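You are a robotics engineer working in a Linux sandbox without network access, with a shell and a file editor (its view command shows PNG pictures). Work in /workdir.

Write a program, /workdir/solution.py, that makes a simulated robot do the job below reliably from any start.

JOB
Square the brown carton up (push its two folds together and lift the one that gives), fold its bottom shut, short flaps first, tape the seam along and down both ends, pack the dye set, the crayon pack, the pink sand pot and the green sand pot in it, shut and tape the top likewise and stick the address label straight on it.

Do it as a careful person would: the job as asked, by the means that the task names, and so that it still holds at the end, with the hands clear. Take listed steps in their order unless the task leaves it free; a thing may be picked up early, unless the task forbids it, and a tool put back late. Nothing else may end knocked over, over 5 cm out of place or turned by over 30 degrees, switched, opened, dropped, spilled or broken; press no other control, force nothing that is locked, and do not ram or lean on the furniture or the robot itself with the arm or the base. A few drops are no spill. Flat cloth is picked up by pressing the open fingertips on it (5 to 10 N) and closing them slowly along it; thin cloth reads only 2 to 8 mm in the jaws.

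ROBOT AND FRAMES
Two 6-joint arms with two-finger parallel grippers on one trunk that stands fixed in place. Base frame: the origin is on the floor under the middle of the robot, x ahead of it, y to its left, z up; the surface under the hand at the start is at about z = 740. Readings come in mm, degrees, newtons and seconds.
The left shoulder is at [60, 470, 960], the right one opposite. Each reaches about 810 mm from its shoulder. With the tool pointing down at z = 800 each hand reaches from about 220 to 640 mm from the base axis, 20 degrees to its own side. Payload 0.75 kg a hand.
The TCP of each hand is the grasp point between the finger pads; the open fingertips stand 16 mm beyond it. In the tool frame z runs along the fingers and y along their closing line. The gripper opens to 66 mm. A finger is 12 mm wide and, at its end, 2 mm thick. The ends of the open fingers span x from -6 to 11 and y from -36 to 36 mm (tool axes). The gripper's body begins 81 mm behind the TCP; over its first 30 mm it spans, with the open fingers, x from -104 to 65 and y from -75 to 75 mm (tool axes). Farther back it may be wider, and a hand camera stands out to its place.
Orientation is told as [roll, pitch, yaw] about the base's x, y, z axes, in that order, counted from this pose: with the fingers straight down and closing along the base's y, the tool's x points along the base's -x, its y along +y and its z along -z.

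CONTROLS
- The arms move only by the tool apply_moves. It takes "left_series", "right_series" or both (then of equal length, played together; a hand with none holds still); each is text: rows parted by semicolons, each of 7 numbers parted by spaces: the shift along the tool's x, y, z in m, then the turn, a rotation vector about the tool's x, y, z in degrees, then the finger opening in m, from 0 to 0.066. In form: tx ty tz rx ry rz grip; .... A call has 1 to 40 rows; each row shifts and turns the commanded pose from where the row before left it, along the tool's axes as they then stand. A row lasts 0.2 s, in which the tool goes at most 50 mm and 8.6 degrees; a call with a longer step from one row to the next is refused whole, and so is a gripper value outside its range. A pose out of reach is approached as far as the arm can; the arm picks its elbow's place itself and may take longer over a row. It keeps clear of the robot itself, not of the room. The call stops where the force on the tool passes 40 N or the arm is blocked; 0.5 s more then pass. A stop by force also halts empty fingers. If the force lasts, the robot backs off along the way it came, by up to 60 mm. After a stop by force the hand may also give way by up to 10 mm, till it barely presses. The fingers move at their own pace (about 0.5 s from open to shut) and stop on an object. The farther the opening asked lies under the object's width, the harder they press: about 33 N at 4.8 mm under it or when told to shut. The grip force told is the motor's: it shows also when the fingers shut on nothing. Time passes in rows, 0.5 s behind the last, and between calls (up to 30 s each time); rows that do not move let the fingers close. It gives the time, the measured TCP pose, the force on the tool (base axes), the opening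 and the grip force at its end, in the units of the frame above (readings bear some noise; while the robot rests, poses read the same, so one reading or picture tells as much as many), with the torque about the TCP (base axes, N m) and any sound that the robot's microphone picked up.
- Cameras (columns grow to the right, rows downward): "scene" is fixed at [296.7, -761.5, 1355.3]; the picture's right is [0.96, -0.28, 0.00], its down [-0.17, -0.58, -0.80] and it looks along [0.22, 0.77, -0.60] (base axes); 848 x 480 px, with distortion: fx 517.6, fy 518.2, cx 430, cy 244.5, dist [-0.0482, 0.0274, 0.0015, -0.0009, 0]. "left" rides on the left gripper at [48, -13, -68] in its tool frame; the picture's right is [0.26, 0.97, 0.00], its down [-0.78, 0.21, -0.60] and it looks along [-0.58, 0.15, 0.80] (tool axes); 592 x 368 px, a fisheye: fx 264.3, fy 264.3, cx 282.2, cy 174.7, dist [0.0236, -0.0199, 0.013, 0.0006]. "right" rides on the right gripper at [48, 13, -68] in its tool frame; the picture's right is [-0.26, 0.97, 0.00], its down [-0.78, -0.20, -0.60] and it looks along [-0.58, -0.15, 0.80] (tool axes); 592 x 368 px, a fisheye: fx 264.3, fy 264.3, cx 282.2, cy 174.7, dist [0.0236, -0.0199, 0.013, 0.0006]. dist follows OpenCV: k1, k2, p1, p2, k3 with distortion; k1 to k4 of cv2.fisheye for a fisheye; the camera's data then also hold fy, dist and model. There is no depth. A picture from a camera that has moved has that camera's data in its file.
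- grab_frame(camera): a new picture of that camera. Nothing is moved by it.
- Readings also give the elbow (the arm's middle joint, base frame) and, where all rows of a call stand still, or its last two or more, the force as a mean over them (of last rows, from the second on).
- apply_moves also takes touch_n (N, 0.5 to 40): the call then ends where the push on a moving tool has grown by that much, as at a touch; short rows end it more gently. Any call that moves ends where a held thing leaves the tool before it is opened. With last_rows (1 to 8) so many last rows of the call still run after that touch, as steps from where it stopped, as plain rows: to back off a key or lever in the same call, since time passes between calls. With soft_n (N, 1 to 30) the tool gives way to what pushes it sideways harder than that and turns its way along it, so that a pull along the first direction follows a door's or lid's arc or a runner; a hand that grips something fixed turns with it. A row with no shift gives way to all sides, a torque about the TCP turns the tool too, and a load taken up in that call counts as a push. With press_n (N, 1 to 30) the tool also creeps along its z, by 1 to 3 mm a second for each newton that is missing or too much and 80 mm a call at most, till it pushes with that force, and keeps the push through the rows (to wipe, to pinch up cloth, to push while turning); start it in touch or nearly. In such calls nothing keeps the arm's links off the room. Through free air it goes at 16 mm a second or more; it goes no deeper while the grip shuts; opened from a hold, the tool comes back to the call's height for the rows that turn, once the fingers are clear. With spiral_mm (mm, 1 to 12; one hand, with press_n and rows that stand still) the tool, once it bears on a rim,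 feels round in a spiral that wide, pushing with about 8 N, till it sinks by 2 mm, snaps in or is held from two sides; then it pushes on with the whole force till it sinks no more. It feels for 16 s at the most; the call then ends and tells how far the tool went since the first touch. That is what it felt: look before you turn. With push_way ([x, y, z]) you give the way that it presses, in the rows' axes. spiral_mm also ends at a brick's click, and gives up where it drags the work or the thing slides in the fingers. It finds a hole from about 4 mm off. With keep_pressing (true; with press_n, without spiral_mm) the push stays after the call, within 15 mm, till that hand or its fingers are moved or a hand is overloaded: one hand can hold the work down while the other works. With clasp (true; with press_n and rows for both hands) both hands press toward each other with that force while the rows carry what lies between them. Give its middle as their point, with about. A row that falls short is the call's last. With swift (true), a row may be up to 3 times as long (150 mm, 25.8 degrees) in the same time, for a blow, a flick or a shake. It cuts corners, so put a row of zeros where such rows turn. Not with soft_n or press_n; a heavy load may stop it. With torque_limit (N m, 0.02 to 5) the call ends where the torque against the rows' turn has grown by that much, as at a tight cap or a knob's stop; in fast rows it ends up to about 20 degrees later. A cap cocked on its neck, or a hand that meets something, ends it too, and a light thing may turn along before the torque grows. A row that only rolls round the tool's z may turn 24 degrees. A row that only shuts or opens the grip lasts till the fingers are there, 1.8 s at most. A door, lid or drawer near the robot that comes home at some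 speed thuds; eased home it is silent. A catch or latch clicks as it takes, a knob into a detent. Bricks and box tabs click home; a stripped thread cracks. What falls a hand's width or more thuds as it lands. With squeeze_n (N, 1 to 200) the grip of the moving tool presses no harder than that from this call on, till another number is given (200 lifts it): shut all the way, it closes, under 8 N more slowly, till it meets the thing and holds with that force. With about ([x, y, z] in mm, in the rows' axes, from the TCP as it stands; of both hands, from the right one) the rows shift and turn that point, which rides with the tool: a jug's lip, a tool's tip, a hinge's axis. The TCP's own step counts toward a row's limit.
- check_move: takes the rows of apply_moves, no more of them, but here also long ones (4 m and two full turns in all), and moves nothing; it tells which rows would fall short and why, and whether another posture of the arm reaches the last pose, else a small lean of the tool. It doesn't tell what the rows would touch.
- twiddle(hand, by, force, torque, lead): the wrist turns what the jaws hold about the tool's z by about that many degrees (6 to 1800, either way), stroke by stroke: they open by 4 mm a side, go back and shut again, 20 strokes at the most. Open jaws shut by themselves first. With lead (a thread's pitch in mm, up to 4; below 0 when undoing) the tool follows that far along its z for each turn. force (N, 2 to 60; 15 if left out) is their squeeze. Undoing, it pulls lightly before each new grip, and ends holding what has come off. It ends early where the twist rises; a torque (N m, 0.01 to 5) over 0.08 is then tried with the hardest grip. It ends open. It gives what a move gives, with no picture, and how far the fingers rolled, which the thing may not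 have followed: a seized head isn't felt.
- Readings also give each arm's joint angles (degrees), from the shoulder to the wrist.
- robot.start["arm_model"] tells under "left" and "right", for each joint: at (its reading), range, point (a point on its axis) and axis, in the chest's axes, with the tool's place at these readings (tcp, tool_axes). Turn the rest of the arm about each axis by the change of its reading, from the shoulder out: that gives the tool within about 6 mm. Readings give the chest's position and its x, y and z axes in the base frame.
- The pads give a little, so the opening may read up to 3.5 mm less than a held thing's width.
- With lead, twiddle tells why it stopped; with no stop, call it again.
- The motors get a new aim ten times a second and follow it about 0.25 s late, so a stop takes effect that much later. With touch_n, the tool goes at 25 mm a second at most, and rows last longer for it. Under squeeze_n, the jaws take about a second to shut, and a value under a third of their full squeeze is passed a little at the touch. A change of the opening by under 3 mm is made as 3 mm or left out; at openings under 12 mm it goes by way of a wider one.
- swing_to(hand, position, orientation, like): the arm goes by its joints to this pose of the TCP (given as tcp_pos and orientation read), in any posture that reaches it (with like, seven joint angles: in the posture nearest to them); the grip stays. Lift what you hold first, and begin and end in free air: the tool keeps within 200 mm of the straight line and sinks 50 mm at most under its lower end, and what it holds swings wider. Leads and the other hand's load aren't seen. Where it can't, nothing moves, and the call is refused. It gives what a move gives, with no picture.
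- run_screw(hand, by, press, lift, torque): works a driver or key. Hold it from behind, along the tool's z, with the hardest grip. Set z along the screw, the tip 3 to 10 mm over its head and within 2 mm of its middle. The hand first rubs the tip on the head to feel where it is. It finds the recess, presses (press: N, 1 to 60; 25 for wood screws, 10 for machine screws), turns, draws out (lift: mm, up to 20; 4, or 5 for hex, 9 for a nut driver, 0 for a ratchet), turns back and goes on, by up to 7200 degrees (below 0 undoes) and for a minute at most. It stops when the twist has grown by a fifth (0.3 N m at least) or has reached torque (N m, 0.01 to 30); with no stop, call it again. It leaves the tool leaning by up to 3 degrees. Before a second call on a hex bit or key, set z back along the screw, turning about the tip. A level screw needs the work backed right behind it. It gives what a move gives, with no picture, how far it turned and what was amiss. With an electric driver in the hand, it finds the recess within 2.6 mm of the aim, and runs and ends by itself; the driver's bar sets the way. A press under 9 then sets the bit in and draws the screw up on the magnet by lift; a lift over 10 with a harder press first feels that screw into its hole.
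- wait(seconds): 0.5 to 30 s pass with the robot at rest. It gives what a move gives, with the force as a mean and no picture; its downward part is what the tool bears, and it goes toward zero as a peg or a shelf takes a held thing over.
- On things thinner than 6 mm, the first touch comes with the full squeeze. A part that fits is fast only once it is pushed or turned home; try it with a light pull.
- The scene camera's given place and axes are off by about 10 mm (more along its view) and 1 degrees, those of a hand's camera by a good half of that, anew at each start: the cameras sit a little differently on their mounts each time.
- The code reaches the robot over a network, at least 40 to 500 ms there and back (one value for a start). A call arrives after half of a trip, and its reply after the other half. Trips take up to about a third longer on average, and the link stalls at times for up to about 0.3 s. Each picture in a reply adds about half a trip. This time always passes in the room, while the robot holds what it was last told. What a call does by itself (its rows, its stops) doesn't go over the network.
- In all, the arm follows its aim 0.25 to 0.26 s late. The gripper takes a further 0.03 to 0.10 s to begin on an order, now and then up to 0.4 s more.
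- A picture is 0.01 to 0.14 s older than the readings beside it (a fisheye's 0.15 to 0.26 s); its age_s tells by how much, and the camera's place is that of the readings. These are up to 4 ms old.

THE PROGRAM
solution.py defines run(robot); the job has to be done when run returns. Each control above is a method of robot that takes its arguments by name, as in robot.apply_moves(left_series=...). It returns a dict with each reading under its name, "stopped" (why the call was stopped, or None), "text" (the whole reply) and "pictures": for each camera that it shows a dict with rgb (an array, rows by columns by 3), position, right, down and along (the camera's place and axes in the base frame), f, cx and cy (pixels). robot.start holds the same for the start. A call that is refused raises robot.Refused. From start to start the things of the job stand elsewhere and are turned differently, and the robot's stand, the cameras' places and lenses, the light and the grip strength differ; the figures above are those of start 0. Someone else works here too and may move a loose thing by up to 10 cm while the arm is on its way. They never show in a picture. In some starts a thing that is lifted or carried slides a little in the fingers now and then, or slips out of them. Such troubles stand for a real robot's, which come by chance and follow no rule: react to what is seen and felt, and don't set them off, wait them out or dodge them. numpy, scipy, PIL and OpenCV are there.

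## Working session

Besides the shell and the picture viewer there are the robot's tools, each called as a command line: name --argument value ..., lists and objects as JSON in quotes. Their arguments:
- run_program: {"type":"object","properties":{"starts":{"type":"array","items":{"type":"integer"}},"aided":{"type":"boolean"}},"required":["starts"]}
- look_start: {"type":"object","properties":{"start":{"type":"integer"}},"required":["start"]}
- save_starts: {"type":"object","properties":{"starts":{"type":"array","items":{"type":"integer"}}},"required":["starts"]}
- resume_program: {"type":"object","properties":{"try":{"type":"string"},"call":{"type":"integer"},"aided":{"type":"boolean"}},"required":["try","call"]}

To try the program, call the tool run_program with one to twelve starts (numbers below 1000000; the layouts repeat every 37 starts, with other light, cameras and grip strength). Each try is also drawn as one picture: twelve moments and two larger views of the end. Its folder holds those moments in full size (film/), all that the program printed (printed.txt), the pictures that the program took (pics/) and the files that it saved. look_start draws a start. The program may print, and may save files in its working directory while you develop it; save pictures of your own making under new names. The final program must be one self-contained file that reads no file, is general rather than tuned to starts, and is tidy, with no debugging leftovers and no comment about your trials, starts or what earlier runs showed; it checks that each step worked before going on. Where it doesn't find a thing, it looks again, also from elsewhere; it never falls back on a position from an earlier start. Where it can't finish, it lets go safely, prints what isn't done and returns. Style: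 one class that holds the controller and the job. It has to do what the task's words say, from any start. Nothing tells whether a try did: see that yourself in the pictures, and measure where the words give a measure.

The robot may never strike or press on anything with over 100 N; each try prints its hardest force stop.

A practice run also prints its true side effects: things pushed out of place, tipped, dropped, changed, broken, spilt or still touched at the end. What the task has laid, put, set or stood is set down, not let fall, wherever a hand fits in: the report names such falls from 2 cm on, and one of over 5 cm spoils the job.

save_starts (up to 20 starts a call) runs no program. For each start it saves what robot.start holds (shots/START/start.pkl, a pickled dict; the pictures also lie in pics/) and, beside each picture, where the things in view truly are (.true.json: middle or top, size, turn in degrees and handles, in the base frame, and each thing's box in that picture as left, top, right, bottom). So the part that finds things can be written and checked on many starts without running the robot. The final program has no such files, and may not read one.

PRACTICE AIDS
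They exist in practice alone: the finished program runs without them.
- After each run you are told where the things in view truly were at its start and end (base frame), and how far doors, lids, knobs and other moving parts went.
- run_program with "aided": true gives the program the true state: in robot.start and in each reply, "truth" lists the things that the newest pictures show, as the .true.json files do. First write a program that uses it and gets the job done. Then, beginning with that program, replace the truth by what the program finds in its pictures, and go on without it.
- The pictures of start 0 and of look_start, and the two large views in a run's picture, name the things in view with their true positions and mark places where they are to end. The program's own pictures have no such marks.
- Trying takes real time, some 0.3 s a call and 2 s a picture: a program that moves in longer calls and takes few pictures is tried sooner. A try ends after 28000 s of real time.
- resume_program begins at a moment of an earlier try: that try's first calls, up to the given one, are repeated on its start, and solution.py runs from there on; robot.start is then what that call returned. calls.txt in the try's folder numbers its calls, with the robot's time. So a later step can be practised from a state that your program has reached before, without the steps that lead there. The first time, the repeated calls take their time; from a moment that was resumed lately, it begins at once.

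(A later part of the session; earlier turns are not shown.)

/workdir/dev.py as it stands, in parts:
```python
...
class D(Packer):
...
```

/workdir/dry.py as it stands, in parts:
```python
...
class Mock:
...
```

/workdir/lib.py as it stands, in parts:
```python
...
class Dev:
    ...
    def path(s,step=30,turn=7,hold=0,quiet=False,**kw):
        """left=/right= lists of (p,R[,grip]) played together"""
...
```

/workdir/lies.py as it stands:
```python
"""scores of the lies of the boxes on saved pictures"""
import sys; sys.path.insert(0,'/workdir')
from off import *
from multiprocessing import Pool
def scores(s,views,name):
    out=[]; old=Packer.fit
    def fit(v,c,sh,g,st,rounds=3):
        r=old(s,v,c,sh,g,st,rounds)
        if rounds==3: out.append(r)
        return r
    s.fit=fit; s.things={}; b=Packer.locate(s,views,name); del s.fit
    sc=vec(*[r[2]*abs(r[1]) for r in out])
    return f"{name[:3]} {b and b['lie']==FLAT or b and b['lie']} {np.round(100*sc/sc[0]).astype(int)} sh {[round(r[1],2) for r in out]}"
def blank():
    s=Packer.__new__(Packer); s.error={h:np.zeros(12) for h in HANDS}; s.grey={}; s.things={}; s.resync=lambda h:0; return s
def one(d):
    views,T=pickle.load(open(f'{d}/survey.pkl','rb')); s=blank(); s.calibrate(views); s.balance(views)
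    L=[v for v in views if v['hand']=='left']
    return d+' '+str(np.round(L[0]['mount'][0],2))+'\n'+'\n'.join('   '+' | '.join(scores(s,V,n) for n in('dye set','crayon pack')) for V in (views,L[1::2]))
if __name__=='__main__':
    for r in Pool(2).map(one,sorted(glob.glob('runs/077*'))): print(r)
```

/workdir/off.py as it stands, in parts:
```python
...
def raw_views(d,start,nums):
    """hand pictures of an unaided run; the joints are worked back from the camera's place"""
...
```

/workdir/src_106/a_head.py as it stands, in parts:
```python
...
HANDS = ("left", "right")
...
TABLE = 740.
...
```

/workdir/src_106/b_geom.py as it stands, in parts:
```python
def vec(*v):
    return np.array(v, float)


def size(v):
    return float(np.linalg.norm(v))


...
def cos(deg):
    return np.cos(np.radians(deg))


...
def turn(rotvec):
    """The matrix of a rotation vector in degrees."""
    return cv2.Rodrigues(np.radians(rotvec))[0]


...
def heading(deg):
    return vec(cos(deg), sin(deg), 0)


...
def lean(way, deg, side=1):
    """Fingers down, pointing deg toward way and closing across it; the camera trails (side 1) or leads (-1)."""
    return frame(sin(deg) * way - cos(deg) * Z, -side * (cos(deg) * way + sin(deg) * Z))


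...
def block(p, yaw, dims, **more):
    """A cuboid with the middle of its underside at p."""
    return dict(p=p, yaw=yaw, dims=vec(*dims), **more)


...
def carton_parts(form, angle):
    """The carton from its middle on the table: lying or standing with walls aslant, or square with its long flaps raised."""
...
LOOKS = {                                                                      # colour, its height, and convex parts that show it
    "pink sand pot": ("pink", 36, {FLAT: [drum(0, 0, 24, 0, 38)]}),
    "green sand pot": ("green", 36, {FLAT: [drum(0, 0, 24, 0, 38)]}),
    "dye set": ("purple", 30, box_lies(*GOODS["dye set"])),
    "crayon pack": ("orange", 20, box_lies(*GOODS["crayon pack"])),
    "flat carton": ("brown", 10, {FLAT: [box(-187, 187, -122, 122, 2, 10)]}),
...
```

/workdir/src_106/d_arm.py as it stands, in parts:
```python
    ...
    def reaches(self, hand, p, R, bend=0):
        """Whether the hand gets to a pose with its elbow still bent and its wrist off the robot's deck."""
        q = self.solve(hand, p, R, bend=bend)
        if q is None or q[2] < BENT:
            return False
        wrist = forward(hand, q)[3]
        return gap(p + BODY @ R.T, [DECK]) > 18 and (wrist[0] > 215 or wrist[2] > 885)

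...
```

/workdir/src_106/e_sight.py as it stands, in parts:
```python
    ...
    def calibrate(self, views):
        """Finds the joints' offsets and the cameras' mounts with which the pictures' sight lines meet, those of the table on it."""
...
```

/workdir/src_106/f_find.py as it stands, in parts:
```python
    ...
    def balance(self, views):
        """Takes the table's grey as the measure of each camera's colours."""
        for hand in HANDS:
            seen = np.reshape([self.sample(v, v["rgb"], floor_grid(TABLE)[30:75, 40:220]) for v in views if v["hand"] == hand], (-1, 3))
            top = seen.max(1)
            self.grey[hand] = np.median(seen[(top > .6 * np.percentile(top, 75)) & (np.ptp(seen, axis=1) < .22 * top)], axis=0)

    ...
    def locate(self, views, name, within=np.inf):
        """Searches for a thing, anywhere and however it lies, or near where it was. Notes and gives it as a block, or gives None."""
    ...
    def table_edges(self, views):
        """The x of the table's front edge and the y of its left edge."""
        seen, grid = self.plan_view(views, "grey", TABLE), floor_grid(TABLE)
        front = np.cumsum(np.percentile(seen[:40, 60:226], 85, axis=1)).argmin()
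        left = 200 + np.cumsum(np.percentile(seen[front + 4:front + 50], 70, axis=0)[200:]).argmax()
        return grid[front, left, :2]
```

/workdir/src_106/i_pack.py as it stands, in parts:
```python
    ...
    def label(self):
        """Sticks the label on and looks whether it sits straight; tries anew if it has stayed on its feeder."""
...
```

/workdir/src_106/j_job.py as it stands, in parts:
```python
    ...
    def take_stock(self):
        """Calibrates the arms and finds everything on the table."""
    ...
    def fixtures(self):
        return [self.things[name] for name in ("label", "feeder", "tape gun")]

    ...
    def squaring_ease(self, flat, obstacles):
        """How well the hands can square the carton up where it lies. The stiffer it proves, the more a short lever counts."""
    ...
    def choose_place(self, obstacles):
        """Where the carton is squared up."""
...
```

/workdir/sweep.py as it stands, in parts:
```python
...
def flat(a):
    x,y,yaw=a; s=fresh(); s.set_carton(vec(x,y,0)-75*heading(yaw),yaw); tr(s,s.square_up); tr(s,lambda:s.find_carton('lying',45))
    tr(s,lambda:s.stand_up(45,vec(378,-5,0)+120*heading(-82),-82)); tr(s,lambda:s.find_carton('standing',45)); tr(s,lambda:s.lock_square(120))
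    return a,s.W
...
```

```bash
cd /workdir && export OMP_NUM_THREADS=1 && cat > t374.py <<'EOF'
import sys; sys.path.insert(0,'/workdir')
from lies import *
d='106_start374'
V=raw_views(d,374,range(1,600))
S=[v for v in V if v['n']<=33]
s=blank(); s.check=lambda g,t:g or print('FAIL',t); s.calibrate(S); s.balance(S); s.edges=s.table_edges(S)
for n in LOOKS: s.locate(S,n)
label,s.flat=s.things['label'],s.things.pop('flat carton')
s.things['feeder']=block(label['p']+26*heading(label['yaw']+90),label['yaw'],(120,118,74))
print(s.edges,s.flat)
s.stiffness=0; s.state={h:dict(grip=66.) for h in HANDS}; s.lever={h:O for h in HANDS}
try:
    print(s.choose_place(s.fixtures()))
except Exception as e: traceback.print_exc()
g=(*(s.flat['p']-75*heading(s.flat['yaw']))[:2],s.flat['yaw'],2)
def shape(x,y,yaw,angle): return [vec(x,y,TABLE)+part@turn(yaw*Z).T for part in carton_parts('lying',angle)]
R=[v for v in V if v['n']>=89]
for a,b in zip(R[::2],R[1::2]):
    r,sh,_=s.fit([a,b],'brown',shape,g,(2,2,1,2))
    if sh>.6: g=r
    print(a['n'],(vec(*r[:2],0)+75*heading(r[2]))[:2],r[2:],round(sh,2))
EOF
python3 t374.py; cat src/d_arm.py
```

```text
[220. 400.] {'p': array([ 485.5, -202. ,  740. ]), 'yaw': np.float64(13.0), 'dims': array([374., 244.,  13.]), 'lie': (0, 0, 29)}
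89 [ 483.  -202.5] [13.  2.] 0.92
100 [ 455.6 -109.9] [ 17. -51.] 0.27
100 [477.4 -94.2] [37.5  3. ] 0.2
101 [ 403.7 -194. ] [4.5 2. ] 0.89
103 [304.7 -45.1] [20.5 26.5] 0.43
105 [463.1 -29.3] [ 8.5 -2.5] 0.48
111 [ 394.9 -190.1] [1.8 2. ] 0.93
122 [ 389.9 -190.1] [1.8 2. ] 0.93
133 [ 390.9 -188.2] [-0.2  2.5] 0.93
143 [ 389.4 -188.2] [-0.2  2.5] 0.93
153 [ 388.4 -186.2] [-0.2  2.5] 0.93
164 [ 384.4 -185.2] [-0.2  3. ] 0.93
174 [ 386.4 -186.2] [-1.  3.] 0.93
184 [ 385.4 -184.2] [-1.  3.] 0.93
194 [ 384.9 -184.2] [-1.  3.] 0.93
204 [ 384.4 -182.9] [-0.8  3. ] 0.92
218 [ 384.9 -183.8] [-1.5  2.5] 0.92
222 [ 388.4 -183.8] [-1.5  1. ] 0.93
227 [ 384.9 -184. ] [-1.2  2.5] 0.93
236 [ 384.9 -182.3] [-1.5  2.5] 0.93
246 [ 384.9 -182.2] [-1.8  2.5] 0.93
256 [ 386.9 -182.2] [-1.8  2.5] 0.93
266 [ 389.3 -179.5] [-2.8  2. ] 0.93
276 [ 391.3 -179.5] [-2.8  2. ] 0.93
285 [ 390.3 -178.4] [-3.5  2. ] 0.93
295 [ 388.7 -178.8] [-4.5  2. ] 0.93
305 [ 390.6 -179.4] [-5.  2.] 0.93
314 [ 384.1 -180.4] [-5.  3.] 0.93
324 [ 383.6 -178.6] [-5.5  3. ] 0.93
334 [ 383.4 -179.2] [-6.8  3. ] 0.93
347 [ 385.3 -178.8] [-7.2  2. ] 0.92
351 [ 386.8 -178.8] [-7.2  2. ] 0.92
356 [ 386.9 -178.2] [-6.8  2. ] 0.93
365 [ 389.2 -179.3] [-8.  2.] 0.94
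375 [ 390.3 -178.4] [-10.   2.] 0.93
384 [ 391.5 -178. ] [-11.2   2. ] 0.92
394 [ 391.8 -180.2] [-13.8   2. ] 0.93
403 [ 390.2 -177.5] [-14.   2.] 0.92
414 [ 388.6 -182.2] [-15.8   2. ] 0.93
423 [ 384.5 -182. ] [-16.   2.] 0.93
433 [ 390. -184.] [-16.   2.] 0.93
442 [ 385.3 -184.7] [-16.5   2. ] 0.93
452 [ 383.1 -184.8] [-17.    2.5] 0.93
461 [ 380.8 -183.5] [-18.    2.5] 0.92
475 [ 379.8 -185.5] [-18.   3.] 0.93
479 [ 381.8 -187. ] [-18.   2.] 0.91
483 [ 384.8 -187. ] [-18.   2.] 0.93
492 [ 384.8 -186. ] [-18.   2.] 0.93
502 [ 383.4 -188. ] [-20.   2.] 0.93
511 [ 385.7 -186.4] [-21.5   2. ] 0.93
520 [ 385.5 -185.5] [-22.   2.] 0.92
530 [ 387.7 -181.3] [-23.5   2.5] 0.93
545 [ 388.  -205.3] [-66.8   1. ] 0.92
549 [ 387.2 -204.9] [-67.   0.] 0.93
553 [ 386.6 -201.2] [-67.5   2. ] 0.89
563 [ 384.2 -205.3] [-87.5   3. ] 0.9
580 [ 381.  -207.3] [-88.   35.5] 0.91
592 [ 361.  -242.2] [-63.   79.5] 0.65

    # ------------------------------------------------------------------ arms

    def call(self, name, **args):
        try:
            reply = getattr(self.robot, name)(**args)
        except self.robot.Refused as refusal:
            self.halt(refusal)
        if "left_tcp_pos" in reply:
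            self.reply = reply
        self.heard += str(reply.get("heard", ""))
        return reply

    def halt(self, why):
        """A stop sets the aims of both arms anew."""
        for hand in HANDS:
            self.resync(hand)
        raise RuntimeError(why)

    def read_joints(self, hand):
        return np.delete(vec(*self.reply[hand + "_joint angles"]), 2)

    def pose(self, hand):
        """Where the hand truly is, as far as the calibration knows."""
        return forward(hand, self.read_joints(hand) + self.error[hand][:6])[:2]

    def opening(self, hand):
        return self.reply[hand + "_grip_width"]

    def force(self, hand):
        return vec(*self.reply[hand + "_wrist_force"])

    def want(self, hand):
        return self.state[hand]["p"]

    def lack(self, hand):
        return size(self.pose(hand)[0] - self.want(hand))

    def resync(self, hand):
        """After a stop the arm's aim is only roughly known: it holds the hand where it stands."""
        q = self.read_joints(hand) + self.error[hand][:6]
        self.state[hand].update(zip("pR", forward(hand, q)), q=q, push=O, way=np.zeros(6))
        self.trim[hand] = np.zeros(6)
        self.aim[hand] = self.aim_for(hand, self.state[hand])
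        self.unsure.add(hand)

    def take_aim(self, hand):
        """In free air, tells the arm outright the aim that it is thought to have."""
        p, R = self.aim[hand]
        angles = Rotation.from_matrix(R * vec(-1, 1, -1)).as_euler("xyz", degrees=True)
        self.call("swing_to", hand=hand, position=p.tolist(), orientation=angles.tolist(), like=self.reply[hand + "_joint angles"])
        self.unsure.discard(hand)

    def solve(self, hand, p, R, near=None, bend=0):
        """Joint angles within the limits for a pose, nearest to near; bend picks the wrist's side. None if there are none."""
        near = self.state[hand]["q"] if near is None else near
        found = [q for q in inverse(hand, p, R) if spare(q) > 0 and q[4] * bend >= 0]
        return min(found, key=lambda q: np.abs(q - near)[3:].sum(), default=None)

    def follow(self, hand, p, R, near):
        """Joint angles for a pose that the arm comes to smoothly from near."""
        found = [near + wrap(q - near) for q in inverse(hand, p, R)]
        return min(found, key=lambda q: np.abs(q - near)[3:].sum(), default=None)

    def line(self, hand, a, b, rows):
        """Joint angles along the straight way from state a to state b; the wrist rolls the way that its limits allow."""
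        D = a["R"].T @ b["R"]
        axis = np.cross(Z, D[:, 2])
        swing = unit(axis) * np.degrees(np.arctan2(size(axis), D[2, 2])) if size(axis) > 1e-8 else O
        short = turn_of(turn(-swing) @ D)[2]
        for roll in (short, short - np.copysign(360, short))[:1 + (abs(short) > 60)]:
            path = [a["q"]]
            for t in np.arange(1, rows + 1) / rows:
                q = self.follow(hand, a["p"] + (b["p"] - a["p"]) * t, a["R"] @ turn(swing * t) @ turn(roll * t * Z), path[-1])
                if q is None or spare(q) < -2:
                    break
                path.append(q)
            else:
                return path
        return self.arc(hand, a, b, rows, 0)

    def steady(self, path):
        """Whether the wrist keeps away from its straight posture, where its joints would whirl."""
        return min(abs(q[4]) for q in path) > 10

    def arc(self, hand, a, b, rows, bend):
        """Joint angles along a way on which the working point goes straight and the wrist turns evenly, but not while straight."""
        q = self.solve(hand, b["p"], b["R"], a["q"], bend)
        if q is None:
            raise RuntimeError(f"the {hand} hand can't reach {np.round(b['p'])}")
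        path, lever = np.linspace(a["q"], q, rows + 1), self.lever[hand]
        if a["q"][4] * q[4] < 0:
            pace = np.cumsum(np.clip(abs(path[1:, 4] + path[:-1, 4]) / 24 - .5, .05, 1))
            path[1:, 3::2] = path[0, 3::2] + np.outer(pace / pace[-1], (q - path[0])[3::2])
        for q, point in zip(path[1:-1], np.linspace(a["p"] + a["R"] @ lever, b["p"] + b["R"] @ lever, rows + 1)[1:]):
            for _ in range(6):
                p, R = forward(hand, q)[:2]
                J = jacobian(hand, q, lever)[:3, :3]
                q[:3] += np.linalg.solve(J.T @ J + np.eye(3), J.T @ (point - p - R @ lever))
                q[2] = max(q[2], min(a["q"][2], path[-1][2], BENT))
        return list(path)

    def plan(self, paths, step=35., spin=7., fly=None):
        """The states of the hands row by row. With fly (the wrist's bend, or 0) the arms go by their joints."""
        paths = {h: [p] if isinstance(p, dict) else p for h, p in paths.items()}
        states = {h: [self.state[h]] for h in paths}
        for i in range(max(map(len, paths.values()))):
            ends = {h: (states[h][-1], {**states[h][-1], **(p[i] if i < len(p) else {})}) for h, p in paths.items()}

            straight = {h: fly is None and self.steady(self.line(h, *ends[h], 8)) for h in paths}

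            def route(h, n):
                return self.line(h, *ends[h], n) if straight[h] else self.arc(h, *ends[h], n, fly or 0)

            rows = 1
            for h, (a, b) in ends.items():
                qs = route(h, 8)
                poses = [forward(h, q)[:2] for q in qs]
                rows = max(rows, size(b["push"] - a["push"]) / 5, np.abs(np.diff(qs, axis=0)).max() * 8 / (2 * spin),
                           *(8 * max(size(p1 - p0) / step, size(turn_of(R0.T @ R1)) / spin)
                             for (p0, R0), (p1, R1) in zip(poses, poses[1:])))
            rows = int(np.ceil(rows - 1e-3))
            for h, (a, b) in ends.items():
                for k, q in enumerate(route(h, rows)[1:], 1):
                    last = states[h][-1]
                    states[h].append(dict(zip("pR", forward(h, q)), q=q, grip=b["grip"],
                                          push=a["push"] + (b["push"] - a["push"]) * k / rows,
                                          way=np.clip(last["way"] + (q - last["q"]) / .12, -1, 1)))
        return {h: s[1:] for h, s in states.items()}

    def aim_for(self, hand, state):
        """The aim that brings the soft, offset joints to a state and makes the hand push as it says."""
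        load = jacobian(hand, state["q"], -130 * Z)[2]
        q = state["q"] - self.error[hand][:6] + self.trim[hand] + SAG * load + state["way"] * FRICTION * vec(1, abs(load[1]), 1, 1, 1, 1)
        if state["push"].any():
            torque = np.degrees(jacobian(hand, state["q"], self.lever[hand])[:3].T @ state["push"])
            q = q + np.degrees(torque / 1000 / STIFFNESS)
        p, R = forward(hand, q)[:2]
        return p - TIP * R[:, 2], R

    def utmost(self, hand, way):
        """How hard a hand can push that way on what it bears on: if its aim leads much farther, the arm counts as blocked."""
        idle, pushing = (self.aim_for(hand, {**self.state[hand], "push": push})[0] for push in (O, way))
        lead = size(self.aim[hand][0] - self.reply[hand + "_tcp_pos"])
        return self.state[hand]["push"] @ way + (49 - lead) / size(pushing - idle)

    def move(self, left=None, right=None, step=35., spin=7., fly=None, hold=0, tries=3):
        """Takes the hands through their waypoints. A stop on the way is an error; a flight that goes astray is planned anew."""
        states = self.plan({h: p for h, p in zip(HANDS, (left, right)) if p is not None}, step, spin, fly)
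        rows, last = [], dict(self.aim)
        for now in zip(*(s + s[-1:] * hold for s in states.values())):
            now = dict(zip(states, now))
            aims = {h: self.aim_for(h, s) for h, s in now.items()}
            steps = {h: (p - last[h][0], turn_of(last[h][1].T @ R)) for h, (p, R) in aims.items()}
            parts = 1 + int(max(max(size(d) / 49, size(r) / 8.4) for d, r in steps.values()))
            for t in np.arange(1, parts + 1) / parts:
                rows.append({h: (last[h][0] + d * t, last[h][1] @ turn(r * t), now[h]) for h, (d, r) in steps.items()})
            last.update(aims)
        for first in range(0, len(rows), 40):
            series = {}
            for h in states:
                text = []
                for p, R, self.state[h] in (row[h] for row in rows[first:first + 40]):
                    p0, R0 = self.aim[h]
                    numbers = (*R0.T @ (p - p0) / 1000, *turn_of(R0.T @ R), self.state[h]["grip"] / 1000)
                    text.append(" ".join(f"{v:.6f}" for v in numbers))
                    self.aim[h] = p, R
                series[h + "_series"] = ";".join(text)
            reply = self.call("apply_moves", **series)
            short = [k for k in reply if "out of reach" in k]
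            if short and not reply["stopped"] and fly is not None and tries > 1:
                for h in states:
                    self.resync(h)
                    self.take_aim(h)
                return self.move(left, right, step, spin, fly, hold, tries - 1)
            if reply["stopped"] or short:
                self.halt(reply["stopped"] or short[0])
        for h in states:
            self.state[h]["q"] = self.follow(h, self.want(h), self.state[h]["R"], self.read_joints(h))

    def go(self, hand, *path, **options):
        self.move(**{hand: list(path)}, **options)

    def ease_off(self, hand):
        """Lifts fingertips that bear on the table just clear of it."""
        for _ in range(3):
            if self.force(hand)[2] > 12:
                self.go(hand, goal(self.want(hand) + 2.5 * Z))

    def set_down(self, hand, p):
        """Lowers what a hand holds to p; if it has slid in the fingers, it may land a little sooner."""
        try:
            self.go(hand, goal(p, push=O), step=7, hold=1)
        except RuntimeError as trouble:
            self.check(size(self.want(hand) - p) < 35, trouble)

    def wait_for(self, done, seconds):
        for _ in range(int(seconds / 1.5)):
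            if done():
                break
            self.call("wait", seconds=1.2)
        return done()

    def settle(self, *hands, tolerance=1.5):
        """Takes up what the hands, in free air, still lack of their places."""
        weight = vec(1, 1, 1, 3, 3, 3)
        for _ in range(3):
            off = [h for h in hands if self.lack(h) > tolerance]
            if not off:
                break
            for h in off:
                (p, R), state = self.pose(h), self.state[h]
                J = jacobian(h, state["q"]) * weight[:, None]
                lack = np.linalg.solve(J.T @ J + np.eye(6), J.T @ (np.r_[state["p"] - p, turn_of(state["R"] @ R.T)] * weight))
                big = np.abs(lack) > .08
                self.trim[h] = np.clip(self.trim[h] + lack * big, -1.5, 1.5)
                state["way"] = np.where(big, np.sign(lack), state["way"])
            self.move(**{h: goal() for h in off}, hold=1)
            tolerance += .7

    def reaches(self, hand, p, R, bend=0):
        """Whether the hand gets to a pose with its elbow still bent and its wrist off the robot's deck."""
        q = self.solve(hand, p, R, bend=bend)
        if q is None or q[2] < BENT:
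            return False
        wrist = forward(hand, q)[3]
        return gap(p + BODY @ R.T, [DECK]) > 18 and (wrist[0] > 215 or wrist[2] > 885)

    def ease(self, hand, obstacles, *poses):
        """How well a hand gets to some poses, by its room and by its joints' reserve; below 0 if it hardly does."""
        if not all(self.reaches(hand, g["p"], g["R"], 1) for g in poses):
            return -99
        joints = [self.solve(hand, g["p"], g["R"], bend=1) for g in poses]
        room = min(gap(g["p"] + np.vstack([fingers(g["grip"]), BODY, WRIST]) @ g["R"].T, obstacles) for g in poses)
        reserve = min(min(q[2] - BENT, spare(q) - 3, q[4] - 14, 25) for q in joints)
        unwinds = np.ptp(joints, axis=0).max() > 220
        return min(room - 4, 12) + reserve / 5 - 50 * (room < 4) - 14 * (reserve < 0) - 30 * unwinds

    def fly(self, left=None, right=None, over=None, bend=1, **options):
        """Takes hands far through free air: up to the height over, across, and down to their goals."""
        goals = {h: g for h, g in zip(HANDS, (left, right)) if g is not None}
        path = {h: [g] for h, g in goals.items()}
        if over:
            for h, g in goals.items():
                self.trim[h] = np.zeros(6)
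                path[h] = [self.raised(h, self.state[h], over), self.raised(h, g, over, bend), g]
            self.move(**{h: goal(p[0]["p"], p[0]["R"], push=O) for h, p in path.items()}, fly=0)
            path = {h: p[1:] for h, p in path.items()}
            for h in goals:
                if h in self.unsure or self.lack(h) > 12:
                    self.take_aim(h)
        self.move(**path, fly=bend, **options)

    def raised(self, hand, pose, height, bend=0):
        """A pose lifted to a height; it is drawn toward the shoulder and turned upright as far as the arm needs."""
        R = pose["R"]
        for _ in range(8):
            p = vec(*pose["p"][:2], max(pose["p"][2], height))
            wrist = p - (200 + TIP) * R[:, 2] - MIRROR[hand] * SHOULDER
            excess = size(wrist[:2]) - np.sqrt(597 ** 2 - wrist[2] ** 2)
            if excess > 0 and p[2] > pose["p"][2]:
                p[:2] -= unit(wrist[:2]) * excess
            if self.solve(hand, p, R, bend=bend) is not None:
                break
            R = turn(turn_of(self.rest(hand)["R"] @ R.T) / 6) @ R
        return goal(p, R, pose.get("grip"), pose.get("push"))Traceback (most recent call last):
  File "/workdir/t374.py", line 13, in <module>
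    print(s.choose_place(s.fixtures()))
          ~~~~~~~~~~~~~~^^^^^^^^^^^^^^
  File "/workdir/job.py", line 1653, in choose_place
    found = [(self.squaring_ease(self.flat, obstacles), -1, self.flat)]
              ~~~~~~~~~~~~~~~~~~^^^^^^^^^^^^^^^^^^^^^^
  File "/workdir/job.py", line 1646, in squaring_ease
    return (min(self.ease("left", obstacles, goal(near, lean(a, 30), 66), goal(near + 11 * Z, lean(a, 52), 66)),
                ~~~~~~~~~^^^^^^^^^^^^^^^^^^^^^^^^^^^^^^^^^^^^^^^^^^^^^^^^^^^^^^^^^^^^^^^^^^^^^^^^^^^^^^^^^^^^^^
  File "/workdir/job.py", line 500, in ease
    if not all(self.reaches(hand, g["p"], g["R"], 1) for g in poses):
           ~~~^^^^^^^^^^^^^^^^^^^^^^^^^^^^^^^^^^^^^^^^^^^^^^^^^^^^^^
  File "/workdir/job.py", line 500, in <genexpr>
    if not all(self.reaches(hand, g["p"], g["R"], 1) for g in poses):
               ~~~~~~~~~~~~^^^^^^^^^^^^^^^^^^^^^^^^^
  File "/workdir/job.py", line 492, in reaches
    q = self.solve(hand, p, R, bend=bend)
  File "/workdir/job.py", line 325, in solve
    near = self.state[hand]["q"] if near is None else near
           ~~~~~~~~~~~~~~~~^^^^^
KeyError: 'q'
```

```bash
cd /workdir && export OMP_NUM_THREADS=1 && cat sweep.py | head -40; ls lay | wc -l; cat ed.py; cat build.sh; sed -n 1,140p src/a_head.py; cat src/b_geom.py | sed -n 1,200p
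```

```text
import sys,os; sys.path.insert(0,'/workdir')
from dry import *
from dev import *
from multiprocessing import Pool
import io,contextlib
def fresh():
    s=D(Mock('9')); s.W=set(); s.things={'tape gun':block(vec(440,-560,TABLE),10,SIZES['tape gun'],lie=FLAT)}; s.gun_home=s.things['tape gun']; return s
def tr(s,f):
    e=io.StringIO()
    try:
        with contextlib.redirect_stderr(e): f()
    except RuntimeError as x:
        import traceback; s.W.add('FAIL@'+[x.name for x in traceback.extract_tb(x.__traceback__) if x.name not in('move','go','fly','plan','arc','line','route','<dictcomp>')][-1]+str(x)[3:9])
    if e.getvalue(): s.W.add('AIM')
def station(a):
    x,y,yaw=a; W=set()
    for side in('bottom','top'):
        for st in ('shut','tape'):
            s=fresh(); s.set_carton(vec(x,y),yaw); s.station=s.middle
            tr(s,lambda:getattr(s,st)(side)); W|={side[0]+':'+w for w in s.W}
    s=fresh(); s.set_carton(vec(x,y),yaw); tr(s,lambda:s.turn_over(s.middle)); W|=s.W
    return a,W
def flat(a):
    x,y,yaw=a; s=fresh(); s.set_carton(vec(x,y,0)-75*heading(yaw),yaw); tr(s,s.square_up); tr(s,lambda:s.find_carton('lying',45))
    tr(s,lambda:s.stand_up(45,vec(378,-5,0)+120*heading(-82),-82)); tr(s,lambda:s.find_carton('standing',45)); tr(s,lambda:s.lock_square(120))
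    return a,s.W
if __name__=='__main__':
    R=Pool(2).map(eval(sys.argv[2]),eval(sys.argv[1])); common=set.intersection(*[w for _,w in R]); print('ALL',sorted(common))
    for a,W in R: print(a,'; '.join(sorted(W-common)).replace('HANDS NEAR','HN').replace('left','l').replace('right','r').replace('STRETCHED','STR').replace('find_carton','fc').replace('tape_half','th').replace('spin_carton','spin'))
37
def sub(f,a,b,n=1):
    f=f if '.' in f else 'src/'+[x for x in __import__('os').listdir('src') if x[0]==f][0]
    s=open(f).read(); assert s.count(a)>=1,(f,a); open(f,'w').write(s.replace(a,b) if n==0 else s.replace(a,b,n))
def between(f,a,b,new):
    f=f if '.' in f else 'src/'+[x for x in __import__('os').listdir('src') if x[0]==f][0]
    s=open(f).read(); i=s.index(a); j=s.index(b,i) if b else len(s); open(f,'w').write(s[:i]+new+s[j:])
#!/bin/bash
cat /workdir/src/*.py > /workdir/job.py
"""Makes up the carton, packs it, tapes it shut and labels it.

Lengths are in mm, angles in degrees, forces in N. A hand's pose is the place p of its fingertips and its axes R.
The carton's axes are a (along its seam, away from the left arm) and f (out of its back wall).
"""
from itertools import product

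import cv2
import numpy as np
from scipy import sparse
from scipy.spatial.transform import Rotation

X, Y, Z = np.eye(3)
O = np.zeros(3)
HANDS = ("left", "right")
OTHER = dict(zip(HANDS, HANDS[::-1]))
MIRROR = {"left": np.array([1., -1, 1]), "right": np.ones(3)}
SHOULDER = np.array([60., -470, 960])
TIP = 16                                                   # from the TCP to the fingertips
LIMITS = np.array([[-175, -104, 2, -175, -105, -175], [175, 70, 178, 175, 126, 175.]])
STIFFNESS = np.array([72., 300, 260, 70, 90, 9])           # of the joints, N m / rad
FRICTION = np.array([.12, .1, .45, .17, .23, .22])         # how far each joint trails its aim, the shoulder by its load
SAG = np.array([0, .145, .08, .28, .21, 0])                # how far each joint gives under the arm's weight, by its load
BENT = 30                                                  # the elbow's angle near full stretch

TABLE = 740.
LONG, WIDE = 113.5, 78.5                                   # from the carton's middle to the outside of its walls
FLAP = 74
CLASPED = 850                                              # the height at which the hands take the carton to turn it over
SEAM = -82                                                 # the bearing of the seam that suits the hands
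RIM = {"bottom": 913.75, "top": 839.5, "open": 913.}       # height of the side that is up, once shut; of the open top flaps
GOODS = {"pink sand pot": (50, 50, 38), "green sand pot": (50, 50, 38), "dye set": (100, 50, 32), "crayon pack": (92, 52, 22)}
STOWED = {                                                 # u, v and height in the carton; the hand's lean along f, and its shift
    "dye set": (-18, 12, 11, 1, 26, 28), "crayon pack": (45, 15, 18, 1, 26, 28),
    "pink sand pot": (-9, 41, 38, 1, 12, 0), "green sand pot": (-9, -17, 38, -1, 12, 0)}
SIZES = {**GOODS, "flat carton": (374, 244, 13), "tape gun": (307, 125, 58), "label": (76, 114, 75)}
CELL = 5                                                   # of the grid on which things are searched for
COLOURS = {                                                # ranges of hue, saturation and brightness, the table's being 1
    "pink": [(-42, -12, .18, 1, .55, 9)], "green": [(100, 145, .11, 1, .4, 9)], "purple": [(245, 290, .16, 1, .3, 9)],
    "orange": [(13, 28.5, .25, 1, .6, 9), (13, 35, .56, 1, 1.25, 9)], "brown": [(24, 44, .28, .85, .3, 1.45)],
    "red or orange": [(-8, 14, .3, 1, .35, 9), (0, 35, .53, 1, .3, 9)], "tape": [(10, 40, .42, 1, .12, 1.8)],
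    "white": [(0, 360, 0, .14, 1.28, 9)], "grey": [(0, 360, 0, .055, .72, 1.22)], "dark": [(0, 360, 0, 1, 0, .5)]}


def vec(*v):
    return np.array(v, float)


def size(v):
    return float(np.linalg.norm(v))


def unit(v):
    return np.asarray(v, float) / np.linalg.norm(v, axis=-1, keepdims=True)


def sin(deg):
    return np.sin(np.radians(deg))


def cos(deg):
    return np.cos(np.radians(deg))


def wrap(deg, period=360):
    return (deg + period / 2) % period - period / 2


def turn(rotvec):
    """The matrix of a rotation vector in degrees."""
    return cv2.Rodrigues(np.radians(rotvec))[0]


def turn_of(R):
    return Rotation.from_matrix(R).as_rotvec(degrees=True)


def heading(deg):
    return vec(cos(deg), sin(deg), 0)


def bearing(v):
    return float(np.degrees(np.arctan2(v[1], v[0])))


def frame(z, x):
    """Tool axes with the fingers along z and the camera's side toward x."""
    y = unit(np.cross(z, x))
    return np.column_stack([np.cross(y, unit(z)), y, unit(z)])


def lean(way, deg, side=1):
    """Fingers down, pointing deg toward way and closing across it; the camera trails (side 1) or leads (-1)."""
    return frame(sin(deg) * way - cos(deg) * Z, -side * (cos(deg) * way + sin(deg) * Z))


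def goal(p=None, R=None, grip=None, push=None):
    """A waypoint of one hand; what is left out stays as it was."""
    return {k: v for k, v in dict(p=p, R=R, grip=grip, push=push).items() if v is not None}


def forward(hand, q):
    """Fingertips, tool axes, elbow and wrist at the joint angles q."""
    m = MIRROR[hand]
    R = turn(q[0] * Z) @ turn(q[1] * Y)
    elbow = SHOULDER + R @ vec(60, 0, 300)
    R = R @ turn(q[2] * Y)
    wrist = elbow + 300 * R[:, 2]
    R = R @ turn(q[3] * Z) @ turn(q[4] * Y) @ turn(q[5] * Z)
    return m * (wrist + (200 + TIP) * R[:, 2]), m[:, None] * R * m, m * elbow, m * wrist


def inverse(hand, p, R):
    """The joint angles for a pose, with the wrist bent down and bent up; none if it is out of reach."""
    m = MIRROR[hand]
    R = m[:, None] * R * m
    w = m * p - (200 + TIP) * R[:, 2] - SHOULDER
    upper, fore, d = np.hypot(60, 300), 300., size(w)
    if not 50 < d < upper + fore - 1.5:
        return []
    crook = np.degrees(np.arctan2(60, 300))
    q1 = bearing(w)
    q2 = np.degrees(np.arccos(w[2] / d) - np.arccos((upper ** 2 + d ** 2 - fore ** 2) / (2 * upper * d))) - crook
    q3 = np.degrees(np.arccos((d ** 2 - upper ** 2 - fore ** 2) / (2 * upper * fore))) + crook
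    W = (turn(q1 * Z) @ turn((q2 + q3) * Y)).T @ R
    q4, q5, q6 = bearing(W[:, 2]), np.degrees(np.arccos(np.clip(W[2, 2], -1, 1))), bearing((-W[2, 0], W[2, 1]))
    return [vec(q1, q2, q3, q4, q5, q6), vec(q1, q2, q3, wrap(q4 + 180), -q5, wrap(q6 + 180))]


def jacobian(hand, q, lever=O):
    """Shift (mm) of a point that rides with the hand, and turn of the tool (degrees), for a degree of each joint."""
    m = MIRROR[hand]
    p, R, elbow, wrist = forward(hand, q)
    fore = turn(q[0] * Z) @ turn((q[1] + q[2]) * Y)
    axes = vec(Z, fore[:, 1], fore[:, 1], fore[:, 2], fore @ turn(q[3] * Z) @ Y, m * R[:, 2]) * m * m[1]
    arms = p + R @ lever - vec(m * SHOULDER, m * SHOULDER, elbow, wrist, wrist, wrist)
    return np.vstack([np.radians(np.cross(axes, arms)).T, axes.T])


def spare(q):
    """How far the joints are from their nearest limit."""
    return min((q - LIMITS[0]).min(), (LIMITS[1] - q).min()) - 4


def bend_of(view, angle):
    """The factor by which a fisheye stretches an angle (radians) off its axis."""
    return 1 + sum(k * angle ** (2 * i + 2) for i, k in enumerate(view["dist"]))


def pixels(view, lines):
    """Where sight lines, in the camera's axes, lie in its picture."""
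    out = np.hypot(lines[..., 0], lines[..., 1]) + 1e-9
    angle = np.arctan2(out, lines[..., 2])
    return lines[..., :2] * (view["f"] * angle * bend_of(view, np.minimum(angle, 1.3)) / out)[..., None] + (view["cx"], view["cy"])


def sight_lines(view, points):
    flat = (points - (view["cx"], view["cy"])) / view["f"]
    angle = out = np.hypot(*flat.T) + 1e-9
    for _ in range(8):
        angle = out / bend_of(view, angle)
    return np.column_stack([flat * (np.sin(angle) / out)[:, None], np.cos(angle)])


def block(p, yaw, dims, **more):
    """A cuboid with the middle of its underside at p."""
    return dict(p=p, yaw=yaw, dims=vec(*dims), **more)


def corners(b, count=2):
    """Points of a block: its corners, or a finer grid."""
    grid = np.stack(np.meshgrid(*[np.linspace(-.5, .5, count)] * 2, (0, 1)), -1).reshape(-1, 3)
    return b["p"] + grid * b["dims"] @ turn(b["yaw"] * Z).T


def box(u0, u1, v0, v1, w0, w1):
    return vec(*[(u, v, w) for u in (u0, u1) for v in (v0, v1) for w in (w0, w1)])


def drum(u, v, radius, w0, w1):
    return vec(*[(u + radius * cos(t), v + radius * sin(t), w) for t in range(0, 360, 20) for w in (w0, w1)])


def tube(slant, low, high):
    """The carton's four walls, about the middle of the back one."""
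    ring = vec((112, 0), (-112, 0), (-112 - 150 * cos(slant), -155 * sin(slant)), (112 - 150 * cos(slant), -155 * sin(slant)))
    return vec(*[[(*ring[k], z) for k in (i - 1, i) for z in (low, high)] for i in range(4)])


def carton_parts(form, angle):
    """The carton from its middle on the table: lying or standing with walls aslant, or square with its long flaps raised."""
    if form == "lying":
        return (tube(angle, -122, 122) + (150 * cos(angle), 155 * sin(angle) + 2, 0))[..., [0, 2, 1]]
    if form == "standing":
        return tube(angle, 0, 246) + (0, 77, 0)
    high, inner = RIM[form] - TABLE, max(77 - FLAP * cos(angle), 0)
    return [np.vstack([box(-LONG, LONG, -WIDE, WIDE, 0, high), box(-109, 109, -inner, inner, high, high + FLAP * sin(angle))])]


def lain(points, roll, pitch, height):
    return points @ turn(-roll * X) @ turn(-pitch * Y) + height * Z


def box_lies(length, width, height):
    """A box lying flat, on its edge and on its end."""
    lies = {FLAT: (length, width, height), "on edge": (length, height, width), "on end": (width, height, length)}
    return {lie: [corners(block(O, 0, dims))] for lie, dims in lies.items()}


def floor_grid(height):
    return np.stack(np.broadcast_arrays(np.arange(150, 800, CELL)[:, None], np.arange(-800, 620, CELL), height), -1)


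def gap(points, blocks):
    """How near the points come to the blocks; below 0, how far they lie within."""
    nearest = np.inf
    for b in blocks:
        out = np.abs((points - b["p"]) @ turn(b["yaw"] * Z) - b["dims"] * Z / 2) - b["dims"] / 2
        nearest = min(nearest, (np.linalg.norm(np.maximum(out, 0), axis=1) + np.minimum(out[:, :2].max(1), 0) * (out[:, 2] <= 0)).min())
    return nearest


def fingers(opening):
    """Points on the outside of the fingers, in the tool's axes."""
    return vec(*[(x, side * (opening / 2 + 2 + .38 * h), -h) for h in (0, 15, 30, 50, 75)
                 for x in (-6 - .29 * h, 11 + .23 * h) for side in (-1, 1)])


BODY = np.vstack([corners(block(vec(-8, 0, -125), 0, (55, 154, 30)), 4),       # the fingers' rail
                  corners(block(vec(45, 0, -115), 0, (40, 52, 25))),           # the hand's camera
                  corners(block(vec(-74, 0, -165), 0, (77, 60, 53)), 3)])      # the bracket opposite
WRIST = np.vstack([drum(0, 0, 38, -h - 25, -h)[::5] for h in (150, 200)])
GUN_AXES = lean(X, 37).T                                                       # of the held tape gun, in the tool's axes
ROLLER = vec(180, -33, 20)                                                     # from the fingertips, in the gun's axes
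TAPE = [drum(0, 0, 12.5, -24, 24), drum(-108, 58, 50, -24, 24),                # on the gun, from its roller
        np.vstack([drum(0, 0, 10, -24, 24), drum(-71, 88, 1, -24, 24)])]
GUN = [drum(32.5, 8.5, 50.5, -24, 23), box(-153, -20, -26, -7.5, -15, 15),     # roll, handle and loose tape, from its middle
       np.vstack([drum(70, 38, 1, -24, 21), drum(141, -50, 10, -24, 21)])]
GUN_BACK = [np.maximum(drum(40, 10, 42, -24, -16), (0, 24, -99)),               # what its plate leaves to be seen
            box(-153, -44, -26, -7.5, -15, 15)]
FLAT = (0, 0, 29)                                                              # how a thing lies: its roll, pitch and height
GUN_LIES = FLAT, (-90, -20.5, 49), (-90, 48, 85), (90, -7, 45), (180, 0, 28)
```

```bash
cd /workdir && export OMP_NUM_THREADS=1 && cat > drags.py <<'EOF'
"""which slides of the flat carton are one-handed, by the skews allowed"""
import sys,os; sys.path.insert(0,'/workdir')
from sweep import *
def ok(s,flat,place,skew,hands):
    by=np.clip(place['yaw']-flat['yaw'],-45,45); spread=97/max(abs(cos(flat['yaw']+by/2-skew)),.65)
    def on(hand,t):
        swing,k=skew+by*(t-.5),1 if hand=='right' else -1
        return flat['p']+t*(place['p']-flat['p'])+k*spread*heading(swing-90)+10*Z,lean(heading(swing+55*k),20)
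    return all(s.reaches(h,*on(h,t)) for h in hands for t in (0,.5,1))
def one(i):
    s=D(Mock(str(i))); s.W=set(); s.take_stock()
    with contextlib.redirect_stdout(io.StringIO()): place=s.choose_place(s.fixtures())
    f=dict(s.flat); o=f"{i} {vec(*f['p'][:2],f['yaw'])} -> {vec(*place['p'][:2],place['yaw'])}: "
    def tell(f): return ''.join('B' if ok(s,f,place,k,HANDS) else 'l' if ok(s,f,place,k,HANDS[:1]) else '-' for k in (0,12,24,36))
    if size(f['p']-place['p'])<15 and abs(f['yaw']-place['yaw'])<4: return o+'stays'
    o+=tell(f)+' | '
    lo,hi=sorted((f['yaw'],place['yaw']))
    for y in np.arange(-127,20,15.):
        if lo-10<y<hi+10: o+=f" {y:.0f}{tell({**place,'yaw':y})}"
    return o
if __name__=='__main__':
    for r in Pool(2).map(one,range(37)): print(r)
EOF
DRY=1 python3 drags.py
```

```text
0 [ 446.  -213.  -102.5] -> [ 440. -140.  -90.]: -BBB |  -112BBBB -97BBBB -82BBBB
1 [ 407.5 -224.   -93. ] -> [ 440. -120.  -90.]: BBBB |  -97BBBB -82BBBB
2 [ 426.5 -273.  -109. ] -> [ 440. -180.  -83.]: ---- |  -112BBBB -97BBBB -82BBBB
3 [ 474.5 -323.5  -67.5] -> [ 420. -180.  -90.]: ---- |  -97BBBB -82BBBB -67BBBB
4 [ 488. -203.   13.] -> [ 380. -180.  -83.]: ---- |  -82BBB- -67BBB- -52BB-- -37BB-- -22BB-- -7BB-- 8-B--
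5 [ 445.  -223.5 -114. ] -> [ 440. -100.  -90.]: --B- |  -112BBBB -97BBBB -82BBBB
6 [ 493. -214.  -79.] -> [ 440. -140.  -90.]: ---- |  -97BBBB -82BBBB
7 [403.  -30.5 -55. ] -> [400. -60. -90.]: BBB- |  -97BBBB -82BBBB -67BBB- -52BBB-
8 [ 412.5 -204.   -90. ] -> [ 440. -140.  -83.]: BBBB |  -97BBBB -82BBBB
9 [ 438. -141.  -93.] -> [440. -80. -90.]: BBBB |  -97BBBB -82BBBB
10 [ 340. -296.  -89.] -> [ 380. -180.  -83.]: ---- |  -97BBB- -82BBB-
11 [ 379. -255.  -57.] -> [ 420. -200.  -83.]: BB-- |  -82BBBB -67BBBB -52-BB-
12 [ 391.  -266.   -83.5] -> [ 420. -180.  -83.]: ---- |  -82BBBB
13 [ 336. -164.  -91.] -> [ 400. -160.  -90.]: BB-- |  -97BBBB -82BBBB
14 [ 485.5 -270.   -78.5] -> [ 440. -180.  -90.]: ---- |  -97BBBB -82BBBB
15 [ 457.  -108.5  -90. ] -> [440. -40. -90.]: BBBB |  -97BBBB -82BBBB
16 [ 384. -190.  -93.] -> [380. -80. -83.]: BBB- |  -97BBB- -82BBB-
17 [ 384.5 -217.5  -82. ] -> [ 440. -140.  -90.]: BBB- |  -97BBBB -82BBBB
18 [ 368.  -338.5  -97. ] -> [ 420. -180.  -83.]: ---- |  -97BBBB -82BBBB
19 [ 448. -282. -106.] -> [ 440. -180.  -90.]: ---- |  -112BBBB -97BBBB -82BBBB
20 [ 474. -176.  -95.] -> [ 440. -120.  -90.]: BBBB |  -97BBBB -82BBBB
21 [ 524. -296.  -85.] -> [ 440. -180.  -90.]: ---- |  -97BBBB -82BBBB
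22 [ 436. -236.  -67.] -> [ 420. -140.  -90.]: BB-- |  -97BBBB -82BBBB -67BBBB
23 [ 410.  -203.5  -89. ] -> [ 420. -140.  -83.]: BBBB |  -97BBBB -82BBBB
24 [ 353. -313.  -97.] -> [ 400. -180.  -83.]: ---- |  -97BBBB -82BBBB
25 [ 474. -288.  -56.] -> [ 400. -180.  -83.]: ---- |  -82BBBB -67BBBB -52BBB-
26 [ 491.5 -347.   -64. ] -> [ 440. -180.  -90.]: ---- |  -97BBBB -82BBBB -67BBBB
27 [ 437.  -258.   -87.5] -> [ 440. -140.  -90.]: ---- |  -97BBBB -82BBBB
28 [ 391.  -216.5  -84.5] -> [ 420. -140.  -83.]: BBBB |  -82BBBB
29 [ 408. -149.  -90.] -> [420. -80. -83.]: BBBB |  -97BBBB -82BBBB
30 [ 477.5 -311.   -84.5] -> [ 420. -180.  -90.]: ---- |  -97BBBB -82BBBB
31 [ 510.5 -201.   -89. ] -> [ 440. -140.  -90.]: ---- |  -97BBBB -82BBBB
32 [ 395.  -179.   -94.5] -> [ 420. -140.  -90.]: BBBB |  -97BBBB -82BBBB
33 [ 549.5 -300.5  -55.5] -> [ 420. -180.  -83.]: ---- |  -82BBBB -67BBBB -52BBBB
34 [ 398. -235.  -78.] -> [ 440. -140.  -90.]: BBB- |  -97BBBB -82BBBB
35 [ 388.5 -209.   -74. ] -> [ 420. -140.  -83.]: BBB- |  -82BBBB -67BBBB
36 [ 402. -199.  -89.] -> [ 420. -140.  -83.]: BBBB |  -97BBBB -82BBBB
```

```bash
cd /workdir && export OMP_NUM_THREADS=1 && cat > drags2.py <<'EOF'
from drags import *
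s=D(Mock('4')); s.W=set(); s.take_stock()
with contextlib.redirect_stdout(io.StringIO()):
    F=[]
    for x, y, yaw in product(range(380, 481, 20), range(-240, -39, 20), (-97, -90, -83)):
        place = block(vec(x, y, TABLE), yaw, s.flat["dims"])
        cost = size(place["p"] - s.flat["p"]) / 60 + abs(yaw + 90) / 7 + abs(x - 440) / 40 + 3
        F.append((round(s.squaring_ease(place, s.fixtures()) - cost,1), x,y,yaw))
print(sorted(F)[::-1][:8])
for P in ((380,-200,-83),(380,-200,-90),(400,-200,-83),(380,-180,-83),(400,-220,-83),(380,-220,-83)):
    place=block(vec(*P[:2],TABLE),P[2],(374,244,13))
    for d in ((0,0),(5,16),(20,0)):
        print(P,d,*[f"{y}"+''.join('B' if ok(s,f,place,k,HANDS) else 'l' if ok(s,f,place,k,HANDS[:1]) else '-' for k in (0,6,12,18,24,30)) for y in (13,5,0,-10,-20,-30,-45,-60,-75) for f in [{**place,'p':place['p']+(*d,0),'yaw':y}]])
EOF
DRY=1 python3 drags2.py; grep -n "DECK" src/*.py | head
```

```text
[(np.float64(-0.8), 380, -180, -83), (np.float64(-2.1), 380, -200, -90), (np.float64(-3.1), 380, -200, -83), (np.float64(-15.0), 380, -160, -83), (np.float64(-32.2), 420, -200, -83), (np.float64(-33.8), 380, -140, -83), (np.float64(-43.5), 400, -200, -83), (np.float64(-48.1), 380, -120, -83)]
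(380, -200, -83) (0, 0) 13------ 5--BB-- 0--BB-- -10-BB--- -20-BB--- -30BBB--- -45BBB--- -60BBBB-- -75BBBBBB
(380, -200, -83) (5, 16) 13--BBB- 5--BB-- 0--BB-- -10-BB--- -20-BB--- -30BBB--- -45BBB--- -60BBBBB- -75BBBBBB
(380, -200, -83) (20, 0) 13------ 5------ 0--BBB- -10-BBB-- -20-BBB-- -30BBBB-- -45BBBBB- -60BBBBBB -75BBBBBB
(380, -200, -90) (0, 0) 13------ 5--BB-- 0--BB-- -10-BB--- -20-BB--- -30BBB--- -45BBB--- -60BBBB-- -75BBBBB-
(380, -200, -90) (5, 16) 13--BBB- 5--BB-- 0--BB-- -10-BB--- -20-BB--- -30BBB--- -45BBB--- -60BBBB-- -75BBBBB-
(380, -200, -90) (20, 0) 13------ 5------ 0--BBB- -10-BBB-- -20-BBB-- -30BBBB-- -45BBBB-- -60BBBBB- -75BBBBBB
(400, -200, -83) (0, 0) 13------ 5------ 0--BBB- -10--BB-- -20-BBB-- -30-BBB-- -45BBBBB- -60BBBBBB -75BBBBBB
(400, -200, -83) (5, 16) 13---B-- 5---BB- 0--BBB- -10--BBB- -20-BBBB- -30-BBBB- -45BBBBB- -60BBBBBB -75BBBBBB
(400, -200, -83) (20, 0) 13------ 5------ 0------ -10--BBB- -20-BBBB- -30-BBBB- -45BBBBB- -60BBBBBB -75BBBBBB
(380, -180, -83) (0, 0) 13-BBBB- 5-BBB-- 0-BBB-- -10BBB--- -20BBB--- -30BBB--- -45BBB--- -60BBBB-- -75BBBBBB
(380, -180, -83) (5, 16) 13-BBBB- 5-BBB-- 0-BBB-- -10BBB--- -20BBB--- -30BBB--- -45BBB--- -60BBBBB- -75BBBBBB
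(380, -180, -83) (20, 0) 13-BBBB- 5-BBBB- 0-BBBB- -10BBBB-- -20BBBB-- -30BBBB-- -45BBBBB- -60BBBBBB -75BBBBBB
(400, -220, -83) (0, 0) 13------ 5------ 0------ -10---B-- -20--BB-- -30--BB-- -45-BBB-- -60BBBBBB -75BBBBBB
(400, -220, -83) (5, 16) 13------ 5------ 0------ -10---BB- -20--BBB- -30--BBB- -45-BBBB- -60BBBBBB -75BBBBBB
(400, -220, -83) (20, 0) 13------ 5------ 0------ -10------ -20--B--- -30--B--- -45-BBB-- -60BBBBB- -75BBBBBB
(380, -220, -83) (0, 0) 13------ 5------ 0------ -10--B--- -20-BB--- -30-BB--- -45-BB--- -60BBBB-- -75BBBBBB
(380, -220, -83) (5, 16) 13------ 5------ 0---B-- -10--B--- -20-BB--- -30-BB--- -45-BB--- -60BBBBB- -75BBBBBB
(380, -220, -83) (20, 0) 13------ 5------ 0------ -10--BB-- -20-BBB-- -30-BBB-- -45-BBB-- -60BBBBBB -75BBBBBB
src/b_geom.py:209:DECK = block(vec(-125, 0, 0), 0, (600, 1400, 830))
src/d_arm.py:227:        return gap(p + BODY @ R.T, [DECK]) > 18 and (wrist[0] > 215 or wrist[2] > 885)
```

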